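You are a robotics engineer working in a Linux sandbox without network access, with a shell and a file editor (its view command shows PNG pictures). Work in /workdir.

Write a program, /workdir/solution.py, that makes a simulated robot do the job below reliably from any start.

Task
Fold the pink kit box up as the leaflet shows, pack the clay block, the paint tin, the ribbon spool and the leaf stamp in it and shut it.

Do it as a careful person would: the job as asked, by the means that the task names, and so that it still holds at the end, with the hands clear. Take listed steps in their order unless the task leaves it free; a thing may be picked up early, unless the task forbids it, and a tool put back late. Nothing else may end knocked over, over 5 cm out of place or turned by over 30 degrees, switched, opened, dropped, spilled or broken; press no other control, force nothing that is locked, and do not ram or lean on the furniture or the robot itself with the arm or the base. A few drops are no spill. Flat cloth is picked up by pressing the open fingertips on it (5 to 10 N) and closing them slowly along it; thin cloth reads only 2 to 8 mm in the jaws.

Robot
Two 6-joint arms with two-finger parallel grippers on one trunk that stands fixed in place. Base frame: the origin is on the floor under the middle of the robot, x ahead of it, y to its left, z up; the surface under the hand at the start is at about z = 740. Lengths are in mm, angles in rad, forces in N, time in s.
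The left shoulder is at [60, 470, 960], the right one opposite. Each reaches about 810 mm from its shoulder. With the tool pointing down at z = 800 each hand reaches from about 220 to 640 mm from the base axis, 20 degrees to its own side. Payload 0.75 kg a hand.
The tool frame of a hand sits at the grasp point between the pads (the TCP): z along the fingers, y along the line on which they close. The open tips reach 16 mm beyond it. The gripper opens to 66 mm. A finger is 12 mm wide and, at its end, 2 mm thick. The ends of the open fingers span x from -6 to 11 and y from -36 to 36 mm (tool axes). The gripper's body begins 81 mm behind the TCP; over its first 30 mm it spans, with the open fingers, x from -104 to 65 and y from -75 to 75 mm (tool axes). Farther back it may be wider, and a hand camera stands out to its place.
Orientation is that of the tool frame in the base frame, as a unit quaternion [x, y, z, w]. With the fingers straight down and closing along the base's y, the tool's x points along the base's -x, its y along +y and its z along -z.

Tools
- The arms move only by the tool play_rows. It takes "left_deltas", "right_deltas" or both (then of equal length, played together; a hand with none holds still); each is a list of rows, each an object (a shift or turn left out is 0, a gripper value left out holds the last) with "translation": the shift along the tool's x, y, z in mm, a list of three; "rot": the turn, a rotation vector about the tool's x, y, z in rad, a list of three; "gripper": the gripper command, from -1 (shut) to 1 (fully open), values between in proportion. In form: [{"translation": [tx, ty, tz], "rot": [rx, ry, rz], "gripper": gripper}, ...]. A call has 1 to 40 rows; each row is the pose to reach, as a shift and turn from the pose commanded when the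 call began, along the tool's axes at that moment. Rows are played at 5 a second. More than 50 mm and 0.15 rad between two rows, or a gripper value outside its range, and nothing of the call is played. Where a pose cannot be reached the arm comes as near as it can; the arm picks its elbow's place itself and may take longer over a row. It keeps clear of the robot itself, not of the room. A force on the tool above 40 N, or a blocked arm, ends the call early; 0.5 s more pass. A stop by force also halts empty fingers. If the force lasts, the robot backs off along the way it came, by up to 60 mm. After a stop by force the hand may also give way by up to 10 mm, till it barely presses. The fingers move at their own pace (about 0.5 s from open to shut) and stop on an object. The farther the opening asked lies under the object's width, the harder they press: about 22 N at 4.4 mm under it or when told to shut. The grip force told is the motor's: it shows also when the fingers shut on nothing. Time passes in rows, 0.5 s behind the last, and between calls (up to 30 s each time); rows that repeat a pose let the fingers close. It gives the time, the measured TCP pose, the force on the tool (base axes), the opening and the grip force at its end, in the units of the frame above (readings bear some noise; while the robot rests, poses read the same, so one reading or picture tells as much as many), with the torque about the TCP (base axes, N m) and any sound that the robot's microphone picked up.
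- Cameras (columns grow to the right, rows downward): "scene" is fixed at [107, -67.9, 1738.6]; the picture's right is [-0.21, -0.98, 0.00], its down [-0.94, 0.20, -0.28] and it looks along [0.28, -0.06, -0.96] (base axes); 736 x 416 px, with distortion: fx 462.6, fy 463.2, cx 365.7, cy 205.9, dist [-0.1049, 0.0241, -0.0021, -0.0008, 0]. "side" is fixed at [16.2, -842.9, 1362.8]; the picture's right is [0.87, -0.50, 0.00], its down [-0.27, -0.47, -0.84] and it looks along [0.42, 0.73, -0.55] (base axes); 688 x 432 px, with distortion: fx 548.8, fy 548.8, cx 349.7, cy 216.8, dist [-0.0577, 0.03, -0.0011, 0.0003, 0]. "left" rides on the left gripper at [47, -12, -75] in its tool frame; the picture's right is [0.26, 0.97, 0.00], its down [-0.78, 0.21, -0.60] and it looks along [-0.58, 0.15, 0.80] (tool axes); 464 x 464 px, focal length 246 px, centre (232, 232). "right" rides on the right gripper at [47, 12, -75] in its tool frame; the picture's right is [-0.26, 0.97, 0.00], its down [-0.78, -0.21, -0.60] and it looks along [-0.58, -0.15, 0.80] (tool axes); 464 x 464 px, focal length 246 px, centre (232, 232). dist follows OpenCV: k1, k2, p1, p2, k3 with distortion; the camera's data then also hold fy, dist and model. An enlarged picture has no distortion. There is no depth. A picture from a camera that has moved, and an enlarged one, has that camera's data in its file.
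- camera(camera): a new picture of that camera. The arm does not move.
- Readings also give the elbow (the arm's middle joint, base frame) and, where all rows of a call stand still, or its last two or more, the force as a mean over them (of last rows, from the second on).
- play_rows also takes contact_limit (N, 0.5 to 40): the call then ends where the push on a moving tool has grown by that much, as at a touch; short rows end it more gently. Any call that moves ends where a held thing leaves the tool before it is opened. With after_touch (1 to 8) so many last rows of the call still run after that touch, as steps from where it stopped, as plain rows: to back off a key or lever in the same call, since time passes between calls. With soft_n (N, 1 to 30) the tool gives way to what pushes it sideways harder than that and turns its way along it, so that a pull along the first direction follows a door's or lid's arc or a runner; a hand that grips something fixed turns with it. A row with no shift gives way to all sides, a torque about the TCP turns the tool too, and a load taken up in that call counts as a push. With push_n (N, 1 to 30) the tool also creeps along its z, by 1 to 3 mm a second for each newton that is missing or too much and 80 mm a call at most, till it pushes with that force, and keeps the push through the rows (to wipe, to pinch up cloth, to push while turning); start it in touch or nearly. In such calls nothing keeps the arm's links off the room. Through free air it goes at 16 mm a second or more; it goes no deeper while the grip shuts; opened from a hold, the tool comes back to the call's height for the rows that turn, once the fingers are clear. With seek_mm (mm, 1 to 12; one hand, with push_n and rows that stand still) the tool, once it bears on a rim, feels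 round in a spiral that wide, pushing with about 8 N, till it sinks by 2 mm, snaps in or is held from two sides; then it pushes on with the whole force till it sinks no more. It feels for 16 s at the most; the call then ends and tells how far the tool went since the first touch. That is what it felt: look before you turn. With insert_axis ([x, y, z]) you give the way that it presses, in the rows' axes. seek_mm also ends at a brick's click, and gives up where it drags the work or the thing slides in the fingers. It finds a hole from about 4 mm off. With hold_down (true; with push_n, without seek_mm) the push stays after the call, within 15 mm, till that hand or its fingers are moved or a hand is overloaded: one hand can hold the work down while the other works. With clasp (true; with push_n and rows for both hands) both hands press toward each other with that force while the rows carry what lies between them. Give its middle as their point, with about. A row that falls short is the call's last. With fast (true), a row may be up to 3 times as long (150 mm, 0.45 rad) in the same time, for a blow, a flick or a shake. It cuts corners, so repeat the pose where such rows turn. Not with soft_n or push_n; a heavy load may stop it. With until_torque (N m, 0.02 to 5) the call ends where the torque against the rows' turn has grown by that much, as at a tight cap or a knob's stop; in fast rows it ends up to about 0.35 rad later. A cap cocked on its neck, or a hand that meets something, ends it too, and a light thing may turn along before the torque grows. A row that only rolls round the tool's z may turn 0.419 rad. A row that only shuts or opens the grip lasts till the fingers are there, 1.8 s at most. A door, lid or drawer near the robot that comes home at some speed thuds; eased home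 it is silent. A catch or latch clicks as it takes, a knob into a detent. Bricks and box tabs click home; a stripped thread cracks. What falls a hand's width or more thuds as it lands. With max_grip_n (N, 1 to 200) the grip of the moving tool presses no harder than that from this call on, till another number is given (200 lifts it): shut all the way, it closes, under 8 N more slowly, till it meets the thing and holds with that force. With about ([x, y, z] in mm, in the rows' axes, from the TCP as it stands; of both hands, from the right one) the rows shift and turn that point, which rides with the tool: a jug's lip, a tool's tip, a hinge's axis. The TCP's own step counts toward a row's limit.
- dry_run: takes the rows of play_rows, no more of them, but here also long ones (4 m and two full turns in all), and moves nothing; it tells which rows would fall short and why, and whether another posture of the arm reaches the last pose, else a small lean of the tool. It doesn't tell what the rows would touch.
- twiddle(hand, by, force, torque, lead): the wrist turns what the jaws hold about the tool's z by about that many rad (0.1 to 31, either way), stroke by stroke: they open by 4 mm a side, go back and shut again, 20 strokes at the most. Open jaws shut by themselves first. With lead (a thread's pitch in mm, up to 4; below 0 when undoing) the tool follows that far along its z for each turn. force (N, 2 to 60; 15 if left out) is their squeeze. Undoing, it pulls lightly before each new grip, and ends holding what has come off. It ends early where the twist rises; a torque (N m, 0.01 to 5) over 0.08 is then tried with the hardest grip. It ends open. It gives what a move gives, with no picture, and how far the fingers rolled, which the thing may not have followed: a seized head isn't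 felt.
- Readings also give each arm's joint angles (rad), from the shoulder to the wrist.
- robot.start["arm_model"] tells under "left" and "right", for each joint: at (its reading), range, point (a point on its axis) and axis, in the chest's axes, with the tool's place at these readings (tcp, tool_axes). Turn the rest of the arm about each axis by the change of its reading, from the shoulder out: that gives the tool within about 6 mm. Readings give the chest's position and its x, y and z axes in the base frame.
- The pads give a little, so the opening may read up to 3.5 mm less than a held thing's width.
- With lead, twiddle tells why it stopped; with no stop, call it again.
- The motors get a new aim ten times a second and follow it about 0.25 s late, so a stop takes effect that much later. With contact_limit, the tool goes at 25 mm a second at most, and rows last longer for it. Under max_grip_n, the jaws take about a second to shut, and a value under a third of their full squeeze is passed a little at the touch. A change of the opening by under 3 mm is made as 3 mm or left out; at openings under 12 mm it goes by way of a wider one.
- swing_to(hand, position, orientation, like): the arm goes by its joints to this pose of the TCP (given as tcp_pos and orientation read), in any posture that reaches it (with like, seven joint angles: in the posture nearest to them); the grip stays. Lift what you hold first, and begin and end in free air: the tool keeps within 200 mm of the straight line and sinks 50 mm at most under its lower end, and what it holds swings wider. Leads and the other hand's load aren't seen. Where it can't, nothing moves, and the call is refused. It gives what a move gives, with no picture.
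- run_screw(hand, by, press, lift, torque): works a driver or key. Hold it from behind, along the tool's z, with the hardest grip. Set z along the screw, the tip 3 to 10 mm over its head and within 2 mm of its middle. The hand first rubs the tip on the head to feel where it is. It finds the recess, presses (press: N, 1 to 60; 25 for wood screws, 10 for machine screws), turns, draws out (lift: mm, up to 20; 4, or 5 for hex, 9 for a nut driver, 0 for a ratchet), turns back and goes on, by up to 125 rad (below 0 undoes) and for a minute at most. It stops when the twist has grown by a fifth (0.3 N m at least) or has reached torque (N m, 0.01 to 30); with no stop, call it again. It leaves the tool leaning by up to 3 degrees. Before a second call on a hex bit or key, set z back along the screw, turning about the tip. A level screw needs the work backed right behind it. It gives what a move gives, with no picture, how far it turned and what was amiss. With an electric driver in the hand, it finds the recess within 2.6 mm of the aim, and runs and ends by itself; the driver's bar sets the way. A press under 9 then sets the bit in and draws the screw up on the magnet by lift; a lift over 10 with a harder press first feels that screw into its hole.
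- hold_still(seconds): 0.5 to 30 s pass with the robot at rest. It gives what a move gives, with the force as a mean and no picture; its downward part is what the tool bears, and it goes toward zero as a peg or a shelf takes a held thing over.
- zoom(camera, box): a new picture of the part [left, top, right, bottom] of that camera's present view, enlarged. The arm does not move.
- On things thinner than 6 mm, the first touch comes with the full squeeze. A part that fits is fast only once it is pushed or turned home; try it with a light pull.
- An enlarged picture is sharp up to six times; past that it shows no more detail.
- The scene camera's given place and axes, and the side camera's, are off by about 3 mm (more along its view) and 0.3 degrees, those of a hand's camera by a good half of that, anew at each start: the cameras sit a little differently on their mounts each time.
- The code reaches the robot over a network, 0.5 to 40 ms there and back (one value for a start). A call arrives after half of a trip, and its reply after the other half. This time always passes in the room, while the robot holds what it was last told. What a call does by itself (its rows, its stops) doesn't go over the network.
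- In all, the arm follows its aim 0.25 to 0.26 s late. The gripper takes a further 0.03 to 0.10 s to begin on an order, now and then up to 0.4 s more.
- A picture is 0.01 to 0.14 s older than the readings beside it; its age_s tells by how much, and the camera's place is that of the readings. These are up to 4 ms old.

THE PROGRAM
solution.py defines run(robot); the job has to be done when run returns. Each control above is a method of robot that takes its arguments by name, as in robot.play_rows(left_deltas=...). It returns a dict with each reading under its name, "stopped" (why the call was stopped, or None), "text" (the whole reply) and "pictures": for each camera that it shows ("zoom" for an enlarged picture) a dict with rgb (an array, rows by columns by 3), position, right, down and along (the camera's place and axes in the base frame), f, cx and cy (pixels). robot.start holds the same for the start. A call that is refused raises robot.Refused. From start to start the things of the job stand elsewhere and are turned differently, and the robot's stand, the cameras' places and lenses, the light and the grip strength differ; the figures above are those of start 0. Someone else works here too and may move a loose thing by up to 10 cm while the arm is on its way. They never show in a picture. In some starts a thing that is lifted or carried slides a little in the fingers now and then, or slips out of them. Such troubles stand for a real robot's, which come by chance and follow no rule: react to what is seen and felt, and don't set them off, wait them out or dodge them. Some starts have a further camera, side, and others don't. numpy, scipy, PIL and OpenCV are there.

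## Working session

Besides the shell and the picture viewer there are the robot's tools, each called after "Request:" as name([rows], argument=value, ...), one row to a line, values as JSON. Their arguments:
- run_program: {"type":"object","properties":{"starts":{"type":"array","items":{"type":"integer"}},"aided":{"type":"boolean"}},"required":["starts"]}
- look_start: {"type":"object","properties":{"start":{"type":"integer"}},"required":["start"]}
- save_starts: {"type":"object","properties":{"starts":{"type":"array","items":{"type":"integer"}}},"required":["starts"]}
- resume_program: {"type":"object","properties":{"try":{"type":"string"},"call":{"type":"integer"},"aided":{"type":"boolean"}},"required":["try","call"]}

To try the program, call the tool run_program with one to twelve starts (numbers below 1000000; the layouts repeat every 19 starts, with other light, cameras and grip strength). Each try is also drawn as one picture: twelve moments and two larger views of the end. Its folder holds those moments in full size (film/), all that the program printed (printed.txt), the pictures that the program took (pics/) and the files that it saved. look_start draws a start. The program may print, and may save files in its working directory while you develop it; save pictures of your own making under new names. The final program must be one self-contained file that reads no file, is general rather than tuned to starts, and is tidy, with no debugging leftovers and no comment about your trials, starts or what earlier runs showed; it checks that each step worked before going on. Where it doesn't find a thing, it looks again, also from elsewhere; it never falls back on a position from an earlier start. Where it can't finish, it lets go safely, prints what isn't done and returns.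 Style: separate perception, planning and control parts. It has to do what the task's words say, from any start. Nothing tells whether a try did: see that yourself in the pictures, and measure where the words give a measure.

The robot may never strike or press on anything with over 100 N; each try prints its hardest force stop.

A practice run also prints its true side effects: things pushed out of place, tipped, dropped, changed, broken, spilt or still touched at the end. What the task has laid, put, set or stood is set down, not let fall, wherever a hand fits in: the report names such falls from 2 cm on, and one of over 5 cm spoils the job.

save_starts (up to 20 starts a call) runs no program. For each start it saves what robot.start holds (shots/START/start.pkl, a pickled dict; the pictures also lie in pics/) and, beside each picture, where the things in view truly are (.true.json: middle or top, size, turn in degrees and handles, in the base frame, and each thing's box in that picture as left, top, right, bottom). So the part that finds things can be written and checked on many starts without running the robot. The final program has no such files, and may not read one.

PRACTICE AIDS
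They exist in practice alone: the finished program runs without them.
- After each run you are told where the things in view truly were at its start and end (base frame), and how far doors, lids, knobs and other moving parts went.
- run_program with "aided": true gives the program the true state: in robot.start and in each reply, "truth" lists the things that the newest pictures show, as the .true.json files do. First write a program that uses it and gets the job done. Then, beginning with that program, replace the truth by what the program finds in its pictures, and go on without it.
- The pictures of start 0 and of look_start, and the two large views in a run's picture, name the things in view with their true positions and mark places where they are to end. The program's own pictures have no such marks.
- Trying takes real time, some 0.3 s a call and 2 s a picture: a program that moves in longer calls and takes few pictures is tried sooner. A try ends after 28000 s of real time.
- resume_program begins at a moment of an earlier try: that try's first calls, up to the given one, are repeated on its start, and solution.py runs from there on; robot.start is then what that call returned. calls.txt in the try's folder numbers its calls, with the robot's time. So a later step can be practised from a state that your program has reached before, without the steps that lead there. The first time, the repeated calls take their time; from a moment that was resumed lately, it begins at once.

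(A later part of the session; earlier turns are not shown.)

```bash
cd /workdir && sed -n 1,420p src/5*.py
```

```text
# ======================================================================== planning

HOME = {"left": Way(np.array([330.0, 290.0, 910.0]), tool_axes(heading(90)), OPEN),
        "right": Way(np.array([260.0, -380.0, 980.0]), tool_axes(heading(90)), OPEN)}
FINGERS = 2 * len(FINGER_BALLS)
BEST_SCORE = 24
CARRYING_Z = TABLE_Z + 74  # the fingertips stay below this with a load, where there is a way

# One way of doing a step: ways(subject) gives the hand's path for the box or thing as last seen.
Stroke = namedtuple("Stroke", "hand ways cost")
Plan = namedtuple("Plan", "score stroke spheres")


class Room:
    """What a hand must keep clear of. Its fingers may come up to what is touchable."""

    def __init__(self, solid, touchable=NOTHING):
        far = [[0.0, 0.0, 0.0]]
        self.for_fingers = cKDTree(np.vstack([solid, far]))
        self.for_body = cKDTree(np.vstack([solid, touchable, far]))

    def headroom(self, tips):
        """How far a thing that is held at these points stays above what lies below it."""
        points = self.for_body.data
        below = np.where(cdist(tips[:, :2], points[:, :2]) < 42, points[:, 2], TABLE_Z)
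        return np.min(tips[:, 2] - below.max(1)) - 14

    def clearance(self, centres, radii):
        """How far the spheres of some postures stay outside the margins, at the least."""
        fingers, body = centres[:, :FINGERS], centres[:, FINGERS:]
        chest = np.maximum(centres[..., 0] - CHEST, centres[..., 2] - 860)
        return min(np.min(np.minimum(chest - 15, WALL - 8 - centres @ ALONG) - radii),
                   np.min(self.for_fingers.query(fingers)[0] - radii[:, :FINGERS]),
                   np.min(np.minimum(self.for_body.query(body)[0], body[..., 2] - TABLE_Z) - radii[:, FINGERS:]) - 6)


def standing(cloud):
    return cloud[cloud[:, 2] > TABLE_Z + 7]


def apart(one, other):
    """How far two arms' spheres stay outside their margin."""
    (a, a_radii), (b, b_radii) = one, other
    return np.min(cdist(a.reshape(-1, 3), b.reshape(-1, 3)) - a_radii.reshape(-1, 1) - b_radii.ravel()) - 15


def feasible(arms, strokes, subject, room):
    """The strokes that can be reached and keep clear, best first."""
    plans = []
    for stroke in strokes:
        ways = stroke.ways(subject)
        ways = ways[:-1:1 + len(ways) // 14] + [way for way in ways if way.folds or way.dwell] + ways[-1:]
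        if not all(comfortable(inverse(stroke.hand, way.tip - way.R @ TIP, way.R)) for way in ways):
            continue
        try:
            rows = [Row(arms[stroke.hand].joints(way.tip, way.R), way.gap, NO_FORCE) for way in ways]
        except Trouble:
            continue
        q = np.array([row.q for row in rows])
        slack = min(np.min(q - JOINT_LOW), np.min(JOINT_HIGH - q))
        spheres = arms[stroke.hand].spheres(rows)
        clearance = room.clearance(*spheres)
        if slack > 0 and clearance > 0:
            plans.append(Plan(min(clearance, 12) + 40 * min(slack, 0.3) - stroke.cost, stroke, spheres))
    return sorted(plans, key=lambda plan: -plan.score)


def best(plans):
    if not plans:
        raise NoRoom("no hand finds room for this step")
    return plans[0].stroke


def best_pair(firsts, seconds):
    """The best two plans, for different hands, that keep clear of each other."""
    pair, best_score = None, -np.inf
    for first, second in itertools.product(firsts[:30], seconds):
        if first.stroke.hand != second.stroke.hand and first.score + second.score + 15 > best_score:
            gap = apart(first.spheres, second.spheres)
            score = first.score + second.score + min(gap, 30) / 2
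            if gap > 0 and score > best_score:
                pair, best_score = (first.stroke, second.stroke), score
    if pair is None:
        raise NoRoom("the two hands find no room for this step")
    return pair


def detours(*postures):
    """Random postures near and between these, each with a height to which the hand first rises."""
    chance = np.random.default_rng(0)
    for spread in np.linspace(0.08, 0.4, 200):
        q = chance.dirichlet([0.4] * len(postures)) @ postures + chance.normal(0, spread, 6)
        if comfortable(q):
            yield [q], chance.choice((0, 30, 60))


def route(arm, goal, room, other, laden=False):
    """Rows that take a hand to a goal through free air, or None. A load is carried level, and as low as it can be."""
    start, others = arm.goal._replace(push=NO_FORCE), other.spheres([other.aim])

    def least(rows):
        spheres = arm.spheres(rows)
        lowest = np.min(spheres[0][..., 2] - spheres[1]) - TABLE_Z
        tips = spheres[0][:, [0, FINGERS // 2]].mean(1)
        return min(room.clearance(*spheres), apart(spheres, others), room.headroom(tips) if laden else lowest - 10)

    last = Row(arm.joints(goal.tip, goal.R), goal.gap, NO_FORCE)
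    needed = min(5, least([arm.aim]) - 1, least([last]) - 1)
    home = arm.joints(HOME[arm.hand].tip, HOME[arm.hand].R)
    low, high = sorted((start.tip[2], goal.tip[2]))
    plain = list(itertools.product(([], [home]), (0, 15, 30, 50, 80, 120)))
    tries = [(stops, low + rise, False) for stops, rise in plain + list(detours(arm.aim.q, last.q, home))]
    if laden:
        roundabout = [stops for stops, _ in itertools.islice(detours(arm.aim.q, last.q), 40)]
        tries = ([([], top, True) for top in np.arange(high, CARRYING_Z, 4)]
                 + [(stops, max(high, CARRYING_Z - 4), True) for stops in roundabout] + tries)
    for stops, top, level in tries:
        try:
            up, down = (way._replace(tip=way.tip + max(top - way.tip[2], 0) * UP) for way in (start, goal))
            rows, descent = arm.line([up]), arm.line([goal], down)
            for q in stops + [arm.joints(down.tip, down.R)]:
                across = arm.sweep(rows[-1].q, q, goal.gap)
                rows += [arm.at_height(row, top) for row in across] if level else across
        except Trouble:
            continue
        if all(comfortable(row.q) for row in rows * level) and least(rows + descent) >= needed:
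            return rows + descent
    return None


# ---- strokes on the box. A crease that was bent by some angle springs back about half way.

HOLD_FORCE, SLIDE_FORCE, EDGE_FORCE, PLANT_FORCE = 21.0, 17.0, 14.0, 6.0
SETTING_TIME = 25  # s for which a crease is held, so that it sets and springs back less
LIFTED_REST, BACK_REST = 14, 24  # where the back wall rests under the lid's weight, once lifted and once upright
SCOOP_LID, SCOOP_TILT = 67, 53  # how far the lid is bent, and the guiding finger leans, when the flap is scooped in
LEANS = (0, 10, -10, 20, -20, 30, -30)


def spring_back(bent):
    return 0.53 * max(bent - 7, 0)


def crease_moment(length, bent):
    """What a crease takes on its first bending, in N mm. It gives way at about 20 degrees."""
    return length * np.interp(bent, (0, 20, 30, 60, 90, 130, 175), (0, 2.4, 2.25, 1.5, 1.25, 1.9, 2.7))


def swing(out, inward, degrees):
    return np.cos(np.radians(degrees)) * out + np.sin(np.radians(degrees)) * inward


def named(part, ways):
    return [way._replace(part=part) for way in ways]


def part_of(ways, *parts):
    return [way for way in ways if way.part in parts]


def by_pad(pad, closing, R, gap, push=NO_FORCE, step=ROW_SHIFT):
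    """The way that brings the tip of the finger behind `closing` to a point."""
    jaw = R[:, 1] * np.sign(R[:, 1] @ closing)
    return Way(pad + jaw * gap / 2, R, gap, push, step)


def press_ways(box, spot, closing, pitch, lean, flip, force):
    """Shut fingers come down on a spot of the flat card and press."""
    R = tool_axes(box.R @ heading(closing), pitch, lean, flip)
    tip = box.at(*spot, CARD + 6 * abs(R[2, 0]))
    return [Way(tip + 62 * UP, R, 0), Way(tip + 8 * UP, R, 0, step=20), Way(tip, R, 0, -force * UP, 5)]


def postures(ways, hands, cost=0.0, most=45, **fixed):
    """All the ways of holding shut fingers for a stroke, tilted by no more than `most`."""
    tilts = ((0, 0), (15, 0), (30, 0), (0, 20), (0, -20), (25, 20), (25, -20), (40, 0), (36, 24), (36, -24))
    return [Stroke(hand, partial(ways, closing=closing, pitch=pitch, lean=lean, flip=flip, **fixed),
                   cost + pitch / 10 + abs(lean) / 6)
            for hand, closing, (pitch, lean), flip in itertools.product(hands, range(0, 360, 45), tilts, (1, -1))
            if np.hypot(pitch, lean) <= most]


def presses(hands, spots, force=HOLD_FORCE):
    """All the ways of pressing on one of the spots, which are (u, v, cost)."""
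    return [stroke for *spot, cost in spots for stroke in postures(press_ways, hands, cost, spot=spot, force=force)]


def holding_spots(panel, lifted, us, vs):
    """Spots on a panel to hold it against a lift and a push at the point `lifted` beyond its edge.

    A spot costs the more, the easier the panel would tip up or turn about it.
    """
    edges = np.array([PANELS[panel].outline.min(0), PANELS[panel].outline.max(0)])
    beside = (edges[0] < lifted) & (lifted < edges[1])
    leverage = {spot: np.min(np.abs(edges - spot) / np.abs(edges - lifted)) for spot in itertools.product(us, vs)}
    return [(*spot, 40 * max(0.35 - share, 0) + np.abs(np.subtract(spot, lifted)) @ beside / 6)
            for spot, share in leverage.items() if share > 0.2]


def finger_at(box, name, along, twist, flip):
    """Gives a function that places the open hand's outer fingertip by its distance from a hinge and its height."""
    hinge, out, up = box.crease(name)
    hinge = hinge + along * np.cross(up, out)

    def way(radial, height, pitch, lean=0.0, yaw=0.0, push=NO_FORCE, step=6, gap=OPEN):
        R = turn(up, -yaw * twist) @ tool_axes(-out, pitch, lean, flip)
        pad = hinge + (radial + 6 * abs(R[:, 0] @ out)) * out + (height - CARD / 2 + 6 * abs(R[2, 0])) * up
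        return by_pad(pad, -out, R, gap, push, step)

    return way


def edge_ways(way, out, width, twist, force=EDGE_FORCE, feeling=False):
    """The fingertip stands on the table with one corner against the card's edge. It leans so that
    this corner lifts the edge, and turns so that its other corner goes under the card."""
    edge, planted = -force * out, -PLANT_FORCE * UP
    above, down = way(width + 7, 8, 4, 0, 6, step=20), way(width + 6, 0, 4, 0, 6, planted)
    ways = [way(width + 7, 66, 4, 0, 6), above] + [down._replace(feel=(UP,)), above._replace(step=6)] * feeling
    ways += [down, way(width, 0, 4, 0, 6, edge + planted, 3),
             way(width, 0, 4, 0, 6, edge + planted * 0.7)._replace(feel=(-out,))]
    ways += [way(width, 0, 4, lean * twist, 6, edge + planted * 0.7) for lean in (5, 10, 15)]
    return ways + [way(width - pitch / 10, 0, pitch, 15 * twist, yaw, edge * 0.9 + planted * 0.7)
                   for pitch, yaw in ((7, -1), (12, -8), (18, -8), (24, -8), (30, -8))]


def raise_ways(box, name, size, last, along, lean, twist, flip, gap=26, dwell=0):
    """One finger gets under a flat panel and bends it over to the angle `last`.

    size is the panel's width out of the hinge, the hinge's length, and the finger's lever.
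    """
    (_, out, up), (width, length, lever), angle = box.crease(name), size, box.angles[name]
    way = finger_at(box, name, along, twist, flip)
    if angle < 45:
        ways, radius = edge_ways(way, out, width, twist), min(width, 88)
        for bent in steps(4, 32 if width < 60 else 44, 4):
            radial, height = width - radius + radius * np.cos(np.radians(bent)), radius * np.sin(np.radians(bent))
            lift = max(crease_moment(length, bent * radius / width) - 11 * height, 0) / radial
            ways.append(way(radial - 3.5, height - 4, 30, 15 * twist, -8, lift * up - 11 * out))
        if angle < 15:
            ways[-1] = ways[-1]._replace(folds={name: np.degrees(np.arctan2(height, radial))})
    else:
        ways = [way(width + 6, 66, 4, lean), way(width + 6, 24, 22, lean, step=20)]
    first, rest = 40, spring_back(last)
    for bent in np.r_[first, steps(first, last, 8)]:
        radius = lever + np.interp(bent, (first, 62, 110, 170), (2, -3, 0, -8))
        point = swing(out, up, bent) * radius + swing(out, up, bent - 90) * CARD / 2
        push = swing(out, up, max(bent, 62) + 90) * crease_moment(length, bent) / lever
        settled = np.interp(bent, (first, 75), (0, 1)) if angle < 45 else 1
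        ways.append(way(point @ out, point @ up + CARD / 2, np.interp(bent, (first, 90), (30, 12)),
                        15 * twist + settled * (lean - 15 * twist), -8 * (1 - settled), push,
                        gap=np.interp(bent, (first, 90, 135, 160), (OPEN, gap, gap, 0))))
    ways[-1] = ways[-1]._replace(firm=(unit(push),), dwell=dwell)
    for bent in steps(last, rest, 14):
        point = swing(out, up, bent) * np.interp(bent, (rest + 8, last), (width + 9, radius))
        ways.append(way(point @ out + 2, point @ up + 3, 10, lean, step=20, gap=ways[-1].gap))
    return ways + [way(point @ out + 2, width + 24, 10, lean, step=25, gap=ways[-1].gap)]


def back_wall_ways(box, along, lean, flip):
    """One finger gets under the far edge of the flat lid and swings it up till the back wall stands, and down again."""
    (_, out, up), width, force = box.crease("back"), 261, EDGE_FORCE / 2
    way = finger_at(box, "back", along, np.sign(lean), flip)

    def under(slope, inset, share=0.0, step=14):
        point, push = swing(out, up, slope) * (width - inset), share * force * (swing(out, up, slope + 90) / 4 - out)
        return way(point @ out, point @ up - 4, np.interp(slope, (60, 96), (30, 38)), lean, -8, push, step,
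                   np.interp(slope, (25, 60), (OPEN, 30)))

    ways = edge_ways(way, out, width, np.sign(lean), force, feeling=True)
    for slope in np.r_[steps(0.6, 5, 0.7), steps(5, 14, 1.5), steps(14, 96, 3)]:
        rising = under(slope, np.interp(slope, (0, 8, 25, 60), (3.5, 6, 10, 20)),
                       np.interp(slope, (2, 8, 25, 50), (0.8, 0.5, 0.3, 0)))
        ways.append(rising._replace(folds={"back": slope - 10, "lid": 10}) if slope in (14, 96) else rising)
    ways += [under(slope, 20, step=20) for slope in steps(96, BACK_REST - 10, 4)]
    clear = under(BACK_REST - 10, -25)
    return ways + [clear, clear._replace(tip=clear.tip + 70 * UP, step=20)]


def flatten_ways(box, **posture):
    """Shut fingers bring the lid back down on the table, and keep it there till its crease has set."""
    high, low, down = press_ways(box, **posture)
    high = high._replace(tip=high.tip + 40 * UP, step=15)
    return [high, low._replace(step=12), down._replace(dwell=SETTING_TIME), low, high]


def ear_ways(box, name, last, along, lean, sway, flip):
    """The fingers take an ear from above, `along` from its hinge, and turn it in to the angle `last`.

    On the way their lean changes by `sway`. They end over the place where the ear was.
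    """
    hinge, out, inward = box.crease(name)
    rise = np.cross(out, inward) * np.sign(np.cross(out, inward) @ UP)

    def way(bent, gap, lift=0.0, step=8):
        y = flip * swing(out, inward, bent + 90)
        z = swing(-rise, swing(out, inward, bent), lean + sway * bent / last)
        tip = hinge + along * swing(out, inward, bent) + (lift - 9) * rise
        return Way(tip, np.column_stack([np.cross(y, z), y, z]), gap, step=step)

    first, rest = box.angles[name], spring_back(last)
    return ([way(first, 28, 55), way(first, 28, step=15), way(first, 0), way(first, 0)]
            + [way(bent, 0) for bent in np.r_[steps(first, last, 7), last, steps(last, rest, 14)]]
            + [way(rest, 26), way(rest, 26), way(rest, 26, 55, 20), way(first, 28, 55, 30)])


def flank(R, direction, depth):
    """How far shut fingers stand out from their tips in a level direction, up to `depth` above the tips."""
    length = depth / -R[2, 2]
    x, y = np.abs(direction @ R[:, :2])
    return max(6 * x + 2 * y, (6 + length / 4) * x + (2 + length * 0.37) * y - length * direction @ R[:, 2])


def tuck_ways(box, name, closing, pitch, lean, flip):
    """Shut fingers push an ear round till it lies flat against the inside of its wall."""
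    hinge, out, inward = box.crease(name)
    R = tool_axes(box.R @ heading(closing), pitch, lean, flip)

    def way(bent, force=0.0, rise=0.0, step=9):
        normal = swing(out, inward, bent + 90)
        tip = hinge + 31 * swing(out, inward, bent) - (flank(R, normal, 14) + CARD / 2) * normal + (8 + rise) * UP
        return Way(tip, R, 0, force * normal, step)

    first = -18
    flat = way(178, 9)._replace(firm=(inward,))
    return ([way(first, rise=42), way(first, step=15)] + [way(bent, 3) for bent in steps(first, 170, 12)]
            + [flat, flat] + [way(bent, step=15) for bent in steps(178, 66, 20)] + [way(66, rise=42, step=20)])


def astride(inner, outer, lean, flip):
    """The way that has one fingertip at each of two points."""
    span = inner - outer
    pitch = np.degrees(np.arcsin(unit(span)[2]))
    return Way((inner + outer) / 2, tool_axes(unit(span * [1, 1, 0]), pitch, lean, flip), np.linalg.norm(span))


def prop_ways(box, along, lean, flip):
    """One finger presses on the base while the other stands the right-hand wall upright, and lets it go again."""
    def way(height, gap, push=NO_FORCE, step=5):
        R = tool_axes(box.v, np.interp(gap, (36, OPEN), (-10, -3)), lean, flip)
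        return by_pad(box.at(along, -52, CARD + height + 6 * abs(R[2, 0])), -box.v, R, gap, push, step)

    pressing = -HOLD_FORCE * UP
    return (named("down", [way(62, OPEN), way(8, OPEN, step=20), way(0, OPEN, pressing)])
            + named("in", [way(0, gap, pressing) for gap in steps(OPEN, 36, 4.5)])
            + named("out", [way(0, gap, pressing) for gap in steps(36, 52, 4.5)]))


def roll_ways(box, along, lean, flip):
    """One finger raises the front wall and rolls its top over the ears.

    The other stands the left-hand wall upright till its ear is caught, then goes round the corner and backs
    the front wall. Last both shut low down, and lift a little so that the tabs slide over the base.
    """
    def touch(front, top, inner, lever):
        """The point (u, z) of the inner wall at which the finger pushes, and the direction of the push."""
        out, up = np.eye(2)
        point = [91.5, CARD / 2] + 48.5 * swing(out, up, front) + 7 * swing(out, up, front + top)
        return point + lever * swing(out, up, front + top + inner), swing(out, up, front + top + inner + 90)

    def way(bends, v, span, tilt, force, backed=False):
        point, normal = touch(*bends)
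        u, z = point - (3 + 4 * abs(normal[0]) * (not backed)) * normal
        pad, push = box.at(u, v, z), force * (normal[0] * box.u * (not backed) + normal[1] * UP)
        return astride(pad, pad + box.R @ span(u, z), tilt, flip)._replace(push=push, step=7, firm=EVERY_WAY)

    def at_side(bends, v, tilt, force, width=43):
        return way(bends, v, lambda u, z: [np.clip(74 - u, -24, 10), width, np.clip(38 - z, -44, -16)], tilt, force)

    def over(bent, width, side_force):
        bends = (91, bent, inner + 8, np.interp(bent, (max(top, 40), 92), (lever, 34)))
        rolling = at_side(bends, 44, np.interp(bent, (top + 16, 90), (along, -10)), 8, width)
        return rolling._replace(push=rolling.push - side_force * box.v, firm=(box.u, UP))

    def squeeze(u, z, gap, pitch, push, firm=()):
        return Way(box.at(u, 44, z), tool_axes(-box.u, pitch, lean, flip), gap, box.R @ push, 4, firm)

    front, top, inner = (max(box.angles[name], 4) for name in ("front", "top", "inner"))
    lever, force = (np.interp(top + inner, (30, 80), ends) for ends in ((28, 10), (3, 8)))
    first, *rising = [at_side((bent, top, inner, lever), 71, along, force)
                      for bent in np.r_[front, steps(front, 84, 10)]]
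    beside = first._replace(tip=first.tip - 19 * unit(first.push), push=NO_FORCE, firm=(), step=20)
    clear = beside._replace(tip=beside.tip + 22 * box.u)
    rising = [clear._replace(tip=clear.tip + 48 * UP), clear, beside, first._replace(firm=())] + rising
    catching = [at_side((84, top, inner, lever), v, along, force) for v in steps(71, 44, 9)]
    catching += [over(bent, 43, 4) for bent in np.r_[top + 8, steps(top + 8, 68, 14)]]
    rolled = max(inner + 10, 24)
    rolling = [over(bent, 54, 0) for bent in (68, 80, 92)]
    rolling += [way((91, 94, rolled, 36), 44, lambda u, z: [64 * np.cos(angle), 64 * np.sin(angle), -15],
                    np.interp(angle, (0, 1.3), (lean, -10)), 9) for angle in np.radians(np.linspace(75, 0, 6))]
    rolling += [way((90, 94, bent, 37), 44, lambda u, z: [93 - u, 0, (u - 93) / 4], lean, 10, True)
                for bent in (rolled + 2, max(rolled + 2, 36))]
    rolling[-1] = rolling[-1]._replace(dwell=SETTING_TIME)
    rolling += [squeeze(94.5 - gap / 2, z, gap, pitch, (0, 0, -12), EVERY_WAY)
                for z, gap, pitch in ((20, 37, 8), (15, 36, 4), (11, 33, 2), (7.5, 30, 0)) if z < 48 - 0.7 * rolled]
    rolling += [squeeze(82, 6, 24, 0, (0, 0, -9), (UP,)), squeeze(84, 6, 18, 0, (0, 0, -4), (box.v,))]
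    return (named("raise", rising) + named("catch", catching) + named("roll", rolling)
            + named("squeeze", [squeeze(88, 6, 0, 0, (8, 0, lift)) for lift in (-3, 0, 3, 3, 3, 3)])
            + named("release", [squeeze(88, 6, gap, 0, (0, 0, -down))
                                for gap, down in ((0, 22), (0, 22), (0, 12), (24, 6))]))


def seat_ways(box, along, lean, flip, u):
    """Shut fingers press on the rolled wall's top and then on its inner edge, which drives the tabs home."""
    R, ways = tool_axes(box.v, lean, 0, flip), []
    for top in (box.at(u, along, 52), box.at(u - 3, along, 52)):
        ways += [Way(top + 7 * UP, R, 0, step=9, firm=(box.u,)), Way(top, R, 0, -10 * UP, 4),
                 Way(top, R, 0, -22 * UP), Way(top, R, 0, -22 * UP), Way(top, R, 0), Way(top + 7 * UP, R, 0)]
    above = Way(box.at(u, along, 76), R, 0, step=12)
    return [above] + ways + [above]


def wall_grip_ways(box, along, lean, flip):
    """The fingers take the rolled front wall from above."""
    R, tip = tool_axes(box.u, 0, lean, flip), box.at(88, along, 28)
    return [Way(tip + 50 * UP, R, 34), Way(tip, R, 34, step=15), Way(tip, R, 0), Way(tip, R, 0)]


def pinch_ways(box, along, lean, flip):
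    """The fingers pinch the foot of the rolled wall, which brings its tabs over their slots."""
```

```bash
cd /workdir && sed -n 421,825p src/5*.py
```

```text
    R = tool_axes(box.u, 0, lean, flip)
    foot = Way(box.at(87, along, 4 + 6 * abs(R[2, 0])), R, 34, step=4)
    above = foot._replace(tip=foot.tip + 72 * UP, step=20)
    return ([above, foot._replace(tip=foot.tip + 8 * UP, step=15), foot._replace(firm=EVERY_WAY)]
            + [foot._replace(gap=0)] * 4 + [foot] * 2 + [above])


def lid_lift_ways(box, along, lean, flip, last):
    """The fingers take the right-hand wing and lift the lid by it, which bends the back wall to `last`."""
    def way(bent, gap, rise=0.0, step=14):
        R, t = box.bent({"back": bent}).frames()["lid"]
        pivot = R @ (np.array([along, -82.5, CARD / 2]) + 28 * swing(-np.eye(3)[1], UP, box.angles["wing-"])) + t
        axes = turn(box.v, lean * bent / last) @ tool_axes(box.v, 0, 0, flip)
        return Way(pivot + (8 - rise) * axes[:, 2], axes, gap, step=step)

    first = box.angles["back"]
    return ([way(first, 30, 50), way(first, 30), way(first, 0)]
            + [way(bent, 0) for bent in np.r_[first, steps(first, last, 6)]]
            + [way(last, 0)._replace(dwell=SETTING_TIME)] + [way(bent, 0) for bent in steps(last, LIFTED_REST, 12)]
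            + [way(LIFTED_REST, 30)] * 2 + [way(LIFTED_REST, 30, 55, 20)])


def on_lid(box, back, lid, along, lean, flip, closing, force=4.0):
    """Shut fingers push the lid's end: with their flank on its edge while it is low, then with their tips on it."""
    slope = back + lid
    R, t = box.bent({"back": back, "lid": lid}).frames()["lid"]
    tilt = np.interp(slope, (20, 90, 135, 180), (16, 24, 24, 20))
    axes = turn(box.v, -tilt) @ turn(box.u, lean) @ tool_axes(box.R @ heading(closing), 0, 0, flip)
    touching = max(slope, 90 - tilt + (14 if closing else 20))
    inward, outward = swing(box.u, -UP, touching), swing(box.u, -UP, touching + 90)
    tip = R @ [-314, along, 0] + t + np.interp(slope, (20, 60), (34, 25)) * inward
    return Way(tip + np.abs(outward @ axes[:, :2]) @ [6, 2] * outward, axes, 0, -force * outward, 14)


def lid_ways(box, last, **hand):
    """Shut fingers push the lid from behind: the back wall rises, and then the lid bends over to `last`."""
    back, lid = box.angles["back"], box.angles["lid"]
    bends = [(bent, np.interp(bent, (back, 90), (lid, lid + 10))) for bent in np.r_[back, steps(back, 90, 8)]]
    ways = [on_lid(box, *bend, **hand) for bend in bends + [(90, bent) for bent in steps(lid + 10, last, 6)]]
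    behind = ways[0]._replace(tip=ways[0].tip - 22 * unit(ways[0].push), push=NO_FORCE, step=20)
    return [behind._replace(tip=behind.tip + np.interp(back + lid, (30, 110), (80, 15)) * UP), behind] + ways


def pressing_ways(box, **hand):
    """The lid, with its flap in the box, is pressed shut till its creases have set."""
    shut = on_lid(box, 90, 90, force=0, **hand)
    high, low = (shut._replace(tip=shut.tip + rise * UP, step=step) for rise, step in ((60, 25), (20, 5)))
    return [high] + named("press", [shut._replace(push=-10 * UP, step=6, dwell=SETTING_TIME), shut, low, high])


def shut_ways(box, **hand):
    """The lid is bent over till its flap hangs before the front wall, on till that is in, and pressed shut."""
    return (named("over", lid_ways(box, 50, **hand))
            + named("near", [on_lid(box, 90, bent, **hand) for bent in (50, 58, SCOOP_LID)])
            + named("in", [on_lid(box, 90, bent, **hand) for bent in steps(SCOOP_LID, 84, 4)])
            + pressing_ways(box, **hand)[1:])


def shoehorn_ways(box, along, lean, flip):
    """One finger presses on the front wall's top, and the back of the other scoops the flap into the box.

    The hand leans far out while the flap comes down past the thick part of the finger, and then stands up.
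    """
    def way(tilt, force=0.0, rise=0.0, step=4):
        R = turn(box.v, tilt) @ turn(box.u, lean) @ tool_axes(box.u, 0, 0, flip)
        return by_pad(box.at(84.5, along, 51.5 + rise + 6 * abs(R[2, 0])), -box.u, R, 9, -force * UP, step)

    last = way(29)
    return (named("down", [way(SCOOP_TILT, rise=32, step=9), way(SCOOP_TILT, rise=10, step=9)._replace(firm=(box.u,))])
            + named("out", [way(SCOOP_TILT, 16)]) + named("scoop", [way(tilt, 16) for tilt in steps(SCOOP_TILT, 29, 3)])
            + named("away", [last, last._replace(tip=last.tip - 50 * last.R[:, 2] + 25 * box.u, step=12)]))


def vantages(hand, points, facing):
    """Places from which a hand's camera looks down on one of the points, turned about that far."""
    def ways(_, point, R):
        return [Way(point + 120 * UP + 45 * unit(R[:, 0] * [1, 1, 0]), R, OPEN)]

    return [Stroke(hand, partial(ways, point=point, R=tool_axes(heading(90 + facing + closing), pitch, lean)),
                   (abs(pitch) + abs(lean - 10) + abs(closing)) / 8)
            for point, closing, pitch, lean in itertools.product(points, (-15, 0, 15), (0, 20, -20), (0, 20, -20))]


def towing(stroke, goal):
    """A stroke that goes on, with its last hold, till the box is at the goal."""
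    def ways(box):
        return stroke.ways(box) + [stroke.ways(between(box, goal, part))[-1] for part in (0.5, 1)]

    return stroke._replace(ways=ways)


def variants(ways, alongs, leans=LEANS, hands=HANDS, **fixed):
    """All the ways of making a stroke, the later places along the hinge costing more."""
    return [Stroke(hand, partial(ways, along=along, lean=lean, flip=flip, **fixed), abs(lean) / 4 + rank)
            for hand, (rank, along), lean, flip in itertools.product(hands, enumerate(alongs), leans, (1, -1))]


def raisings(name, alongs, **fixed):
    return [stroke for twist in (1, -1)
            for stroke in variants(raise_ways, alongs, (0, 15 * twist), name=name, twist=twist, **fixed)]


# ---- two hands on the box

# What two hands are to do together: one of the strokes, which takes the folds through the stages,
# and one of the holds. With `close`, the holding fingers may touch standing card.
Work = namedtuple("Work", "strokes holds stages close", defaults=(False,))


def pair_up(arms, work, box, obstacles):
    """The best stroke and hold for some work."""
    clouds = [box.bent(stage).cloud() for stage in [{}] + work.stages]
    upright = standing(np.vstack(clouds))
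    if np.any((upright[:, 0] < CHEST + 2) & (upright[:, 2] > TABLE_Z + 20)):
        raise NoRoom("the card would meet the robot's chest")
    still = clouds[0][np.linalg.norm(clouds[-1] - clouds[0], axis=1) < 15]
    workers = feasible(arms, work.strokes, box, Room(obstacles, still))
    hands = {OTHER[plan.stroke.hand] for plan in workers[:30]}
    room = Room(obstacles, upright) if work.close else Room(np.vstack([obstacles, upright]))
    return best_pair(workers, feasible(arms, [hold for hold in work.holds if hold.hand in hands], box, room))


def side_work(mark):
    name, sign = "side" + mark, SIGN[mark]
    u = 40 if sign > 0 else 0
    spots = holding_spots("base", (u, 134 * sign), (-40, 0, 40), (-10 * sign, -25 * sign, -38 * sign))
    return Work(raisings(name, (-u * sign,), size=(48, 177, 38), last=130, dwell=SETTING_TIME),
                presses(HANDS, spots), [{name: 78}])


def front_ear_work(mark):
    name, sign = "front ear" + mark, SIGN[mark]
    spots = [(u, -sign * v, 0) for u in (0, -30, -60) for v in (20, 50)]
    strokes = [stroke._replace(cost=stroke.cost + abs(sway) / 6) for sway in (0, -15, -30, -45)
               for stroke in variants(ear_ways, (40, 32), LEANS, name=name, last=138, sway=sway)]
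    return Work(strokes, presses(HANDS, spots), [{name: 70}])


def front_work():
    spots = holding_spots("base", (140, 0), (-35, -15, 5, 25), (-40, 0, 40))
    strokes = raisings("front", (0,), size=(101.5, 173, 38), last=92, gap=OPEN)
    return Work(strokes, presses(HANDS, spots), [{"front": 44}])


def roll_work():
    return Work(variants(roll_ways, (-35, -28, -42), (0, 10), ["left"]),
                variants(prop_ways, (-15, -30, -45), LEANS[:5], ["right"]), [TRAY], close=True)


def back_ear_work(mark):
    name, sign = "back ear" + mark, SIGN[mark]
    spots = [(u, -sign * v, 0) for u in (40, 10, -170, -200) for v in (20, 50)]
    return Work(postures(tuck_ways, HANDS, most=30, name=name), presses(HANDS, spots), [{name: 92}])


def back_wall_work():
    spots = [(u, v, abs(v + 20) / 8) for u in (10, 30) for v in (-20, 0)]
    return Work(variants(back_wall_ways, (20, 35, 0), (15, -15), ["right"]), presses(["left"], spots, 11.0),
                [{"back": bent} for bent in steps(0, 90, 15)])


def flatten_work():
    strokes = [stroke for v in (-20, 20)
               for stroke in postures(flatten_ways, ["right"], spot=(-195, v), force=HOLD_FORCE)]
    return Work(strokes, presses(["left"], [(u, v, 0) for u in (10, 30) for v in (-20, 20)]), [{"back": 0, "lid": 0}])


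def wing_work(mark):
    name, sign = "wing" + mark, SIGN[mark]
    spots = holding_spots("lid", (-205, 124 * sign), (-185, -205, -225), (0, -12 * sign, -26 * sign))
    return Work(raisings(name, (-21 * sign,), size=(41.3, 160, 31), last=170), presses(HANDS, spots), [{name: 88}])


def flap_work():
    spots = [(u, v, abs(v + 20) / 8) for u in (-190, -210, -230) for v in (-40, -20, 0, 20)]
    return Work(raisings("flap", (30, 0), size=(40, 160, 30), last=150), presses(HANDS, spots), [{"flap": 76}])


def lift_work(last=68):
    spots = [(u, v, 0) for u in (20, 40) for v in (20, 40)]
    return Work(variants(lid_lift_ways, (-250, -235), (25, 18), ["right"], last=last), presses(["left"], spots),
                [{"back": bent} for bent in steps(0, last, 20)])


def lid_pushes(ways):
    return [stroke for closing in (0, 90) for stroke in variants(ways, (0, -25, 25), LEANS, ["right"], closing=closing)]


def shut_work():
    return Work(lid_pushes(shut_ways), variants(shoehorn_ways, (30, 0, 50), LEANS[:5], ["left"]),
                [{"back": 90, "lid": 70}], close=True)


# ---- where the box lies for the work

TRAY = {"side+": 89, "side-": 89, "front ear+": 90, "front ear-": 90, "front": 90, "top": 86, "inner": 93}
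WALLS_UP = {"side+": 72, "side-": 72, "front ear+": 70, "front ear-": 70}
FOLDED = TRAY | {"back ear+": 92, "back ear-": 92, "wing+": 88, "wing-": 88, "flap": 76}


class Place(namedtuple("Place", "nominal spots")):
    """The box as it arrives at a place, and the spots (u, v) beside it that the fingers need."""

    def box(self, edge):
        """The box there, but far enough from the table's edge for the spots to be on the table."""
        box = self.nominal
        shift = max([0] + [edge + 10 - box.at(*spot) @ ACROSS for spot in self.spots])
        return box.moved(*(box.origin + shift * ACROSS)[:2], box.yaw)


PLACES = SIDES_PLACE, FRONT_PLACE, BACK_PLACE, PACK_PLACE = (
    Place(box_on_table(182, 333, 45), [(0, -152), (40, 152)]),
    Place(box_on_table(224, 284, 45, WALLS_UP), [(212, 0)]),
    Place(box_on_table(398, 317, 45, TRAY), [(-205, -142), (-205, 142)]),
    Place(box_on_table(282, 295, 60, FOLDED), []))
NUDGES = ((0, 0, 0), (10, -10, 0), (-10, 10, 0), (0, 0, 5), (0, 0, -5), (-12, -8, 0), (12, 8, 0))
SLIDE_SPOTS = {"left": [("front", 120, 60), ("base", 70, 70), ("base", 45, 35), ("inner", 160, 40)],
               "right": [("side-", -30, -100), ("side-", 30, -100), ("base", -50, -40), ("back", -110, -30)]}


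def around(middle, box):
    """The box where the one in the middle lies, and then a little off that."""
    return [box.moved(*(middle.origin + along * ALONG + across * ACROSS)[:2], middle.yaw + twist)
            for along, across, twist in NUDGES]


def lies_at(box, goal, shift, twist):
    return np.linalg.norm(goal.origin - box.origin) < shift and abs(twist_to(box, goal)) < twist


def swept_by(box, goal, place, edge):
    """The points that the box and the fingers pass over on the way to a goal at a place, and from there on."""
    later = [p for p in itertools.dropwhile(lambda p: p is not place, PLACES)]
    stops = [box, goal] + [p.box(edge) for p in later[1:]]
    clouds = [between(start.bent(end.angles), end, part).cloud()
              for start, end in zip(stops, stops[1:]) for part in np.linspace(0, 1, 6)]
    return np.vstack(clouds + [stop.at(*spot) for stop, p in zip(stops[1:], later) for spot in p.spots])


def in_the_way(thing, box, swept):
    """Whether a thing lies on the card, or the swept points come near it, and nearer than the box is now."""
    now, least = (gaps_to(points, thing.cloud()).min() for points in (box.cloud(), swept))
    return least < np.clip(now - 2, 2.5, SWEEP_MARGIN)


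def plan_place(arms, work, goals, obstacles):
    """The first of the goals for the box at which there is room for some work."""
    for goal in goals:
        with contextlib.suppress(NoRoom):
            pair_up(arms, work, goal, obstacles)
            return goal
    raise NoRoom("the box finds no place with room for this step")


def dragged(paths):
    """The paths of two pressing hands, kept in step and drawing along their way."""
    shifts = {hand: ways[-1].tip - ways[0].tip for hand, ways in paths.items()}
    lengths = {hand: max(np.linalg.norm(shift), 5) for hand, shift in shifts.items()}
    count = max(lengths.values()) // 12 + 2
    return {hand: [way._replace(push=way.push + 0.35 * SLIDE_FORCE * shifts[hand] / lengths[hand],
                                step=lengths[hand] / count + 0.01) for way in ways] for hand, ways in paths.items()}


def plan_slide(arms, box, goal, room):
    """Strokes with which both hands press on the flat card and slide it to a goal."""
    flat = [name for name, (R, _) in box.frames().items() if R[2, 2] > 0.997]
    spots = {hand: [(u, v, rank) for rank, (panel, u, v) in enumerate(SLIDE_SPOTS[hand]) if panel in flat]
             for hand in HANDS}
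    strokes = [[towing(press, goal) for press in presses([hand], spots[hand], SLIDE_FORCE)] for hand in HANDS]
    return best_pair(*(feasible(arms, one_hand, box, room) for one_hand in strokes))


# ---- strokes on the things

HOVER, SWEEP_MARGIN = 72.0, 9.0
TAKING_SLACK, TIGHT_SLACK, LEAVING_SLACK = 22.0, 12.0, 9.0  # how much wider than a thing the fingers open
Grip = namedtuple("Grip", "closing pitch lean flip")  # closing counts from the thing's length


def squared(thing, grip):
    """The grip once the closing jaws have turned the thing square between them."""
    return grip if thing.kind.round else grip._replace(closing=90 * round(grip.closing / 90))


def grip_width(thing, grip):
    return thing.kind.size[0 if squared(thing, grip).closing % 180 == 0 else 1]


def grip_ways(thing, grip, slack, rise):
    """Down around a thing, with the fingers `slack` wider than it."""
    R = tool_axes(heading(thing.yaw + grip.closing), *grip[1:])
    gap = min(OPEN, grip_width(thing, grip) + slack)
    tip = thing.foot + (6 + 6 * abs(R[2, 0]) + gap / 2 * abs(R[2, 1])) * UP
    close = Way(tip + (thing.kind.size[2] + 2) * UP, R, gap, step=20, firm=(R[:, 1],))
    return [Way(tip + rise * UP, R, gap), close, Way(tip, R, gap, step=8)]


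def putting_ways(thing, grip):
    """Down with a thing till it stands."""
    *above, down = (way._replace(gap=0) for way in grip_ways(thing, grip, 0, 40 if thing.foot[2] == TABLE_Z else 57))
    return above + [down, down._replace(push=-2 * UP)]


def leaving_ways(thing, grip):
    high, low, down = grip_ways(thing, grip, LEAVING_SLACK, HOVER)
    return [down] * 3 + [low._replace(step=10), high]


def grips(thing):
    closings = range(0, 360, 30) if thing.kind.round else (90, 270) if thing.kind.size[0] > 56 else range(0, 360, 90)
    skews, pitches = ((0,), (0,)) if thing.kind.round else ((0, 16, -16), (0, 8, -8))
    return [Grip(closing + skew, pitch, lean, 1)
            for closing, skew, pitch, lean in itertools.product(closings, skews, pitches, LEANS + (38, -38, 45, -45))]


def grip_cost(thing, grip):
    skew, lengthwise = grip.closing - squared(thing, grip).closing, grip_width(thing, grip) > min(thing.kind.size[:2])
    return abs(grip.lean) / 4 + abs(grip.pitch) + abs(skew) * 0.7 + 3 * lengthwise


def best_transfer(arms, thing, targets, room, tried=()):
    """A stroke that takes the thing, its grip, and the target where the same grip sets it down.

    targets are pairs of the thing as it is to lie and the cost of that. A hand and grip that were tried cost more.
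    """
    def stroke(hand, grip, slack, cost):
        return Stroke(hand, partial(grip_ways, grip=grip, slack=slack, rise=HOVER), cost)

    def takes(slack):
        strokes = [stroke(hand, grip, slack, grip_cost(thing, grip) + 8 * tried.count((hand, squared(thing, grip))))
                   for hand in HANDS for grip in grips(thing)]
        return feasible(arms, strokes, thing, room)

    choice, best_score = None, -np.inf
    for take in (takes(TAKING_SLACK) or takes(TIGHT_SLACK))[:12]:
        grip = squared(thing, take.stroke.ways.keywords["grip"])
        for target, cost in sorted(targets, key=lambda pair: pair[1]):
            cost += abs((target.yaw - thing.yaw + 180) % 360 - 180) / 60
            if take.score + BEST_SCORE - cost > best_score + 1:
                for put in feasible(arms, [stroke(take.stroke.hand, grip, LEAVING_SLACK, cost)], target, room):
                    if take.score + put.score > best_score:
                        choice, best_score = (take.stroke, grip, target), take.score + put.score
    if choice is None:
        raise NoRoom(f"no hand can take the {thing.name} to its place")
    return choice


def plan_transfer(arms, thing, targets, box, others, tried):
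    """Like best_transfer, but well clear of the back ears, and by way of a stop if no hand can go straight there."""
    ears_in = box.bent({name: 1.14 * box.angles[name] for name in ("back ear+", "back ear-")})
    room = Room(np.vstack([others, standing(box.cloud()), standing(ears_in.cloud())]))
    try:
        return best_transfer(arms, thing, targets, room, tried)
    except NoRoom:
        for stop in stops(thing, box, others):
            with contextlib.suppress(NoRoom):
                first = best_transfer(arms, thing, turned(stop, 0), room, tried)
                best_transfer(arms, first[2], targets, room)
                return first
        raise


def turned(thing, cost):
    return [(thing._replace(yaw=thing.yaw + twist), cost) for twist in range(-180, 180, 30)]


def table_spots(spacing):
    return [on_table(along, across) for along in np.arange(20, WALL - 55, spacing)
            for across in np.arange(170, 640, spacing)]


def parking_spots(thing, swept, others):
    """Places on the table, within reach, that are clear of what the box will sweep and of other things."""
    spots = table_spots(12)
    rooms = np.minimum(gaps_to(swept, spots) - SWEEP_MARGIN - 7, gaps_to(others, spots) - 18) - thing.radius
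    reaches = cdist(spots, list(SHOULDER.values())).min(1)
    costs = cdist(spots, [thing.foot])[:, 0] / 25 - np.minimum(rooms, 20) / 4 + np.maximum(reaches - 620, 0) / 10
    return [target for spot, room, reach, cost in zip(spots, rooms, reaches, costs)
            if room > 0 and reach < 730 and spot[0] > CHEST + 100
            for target in turned(thing._replace(foot=spot), cost)]


def stops(thing, box, others):
    """Places on the bare table or amid the flat card: those nearest to both shoulders, then some near the thing."""
    spots, card = table_spots(28), box.cloud()
    clear = gaps_to(np.vstack([others, standing(card)]), spots) > thing.radius + 25
    bare = gaps_to(card, spots) > thing.radius + 10
    on_card = np.abs(box.local(np.array(spots))[:, :2] - [40, 0]).max(1) < 55
    spots = np.array([np.r_[spot[:2], box.floor(spot)] for spot, good in zip(spots, clear & (bare | on_card))
                      if good and spot[0] > CHEST + 100]).reshape(-1, 3)
    reaches = cdist(spots, list(SHOULDER.values()))
    costs = (reaches.max(1), cdist(spots, [thing.foot])[:, 0] + 3 * np.maximum(reaches.min(1) - 690, 0))
    return [thing._replace(foot=spot) for cost in costs for spot in spots[np.argsort(cost)[:12]]]


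def packing_spots(thing, box, others):
    """Places in the quarters of the tray that are still free."""
    targets = []
    for u, v, du, dv in itertools.product((-42, 28), (-38, 38), (0, -7, 7), (0, -6, 6)):
        for twist in range(0, 360, 30 if thing.kind.size[0] < 56 else 90):
            target = thing._replace(foot=box.at(u + du, v + dv, CARD), yaw=box.yaw + twist)
            room = min(box.room_left(target), gaps_to(others, target.cloud()).min() - 4)
            if room > 4:
                targets.append((target, np.hypot(du, dv) / 6 - min(room, 12) / 2))
    return targets
```

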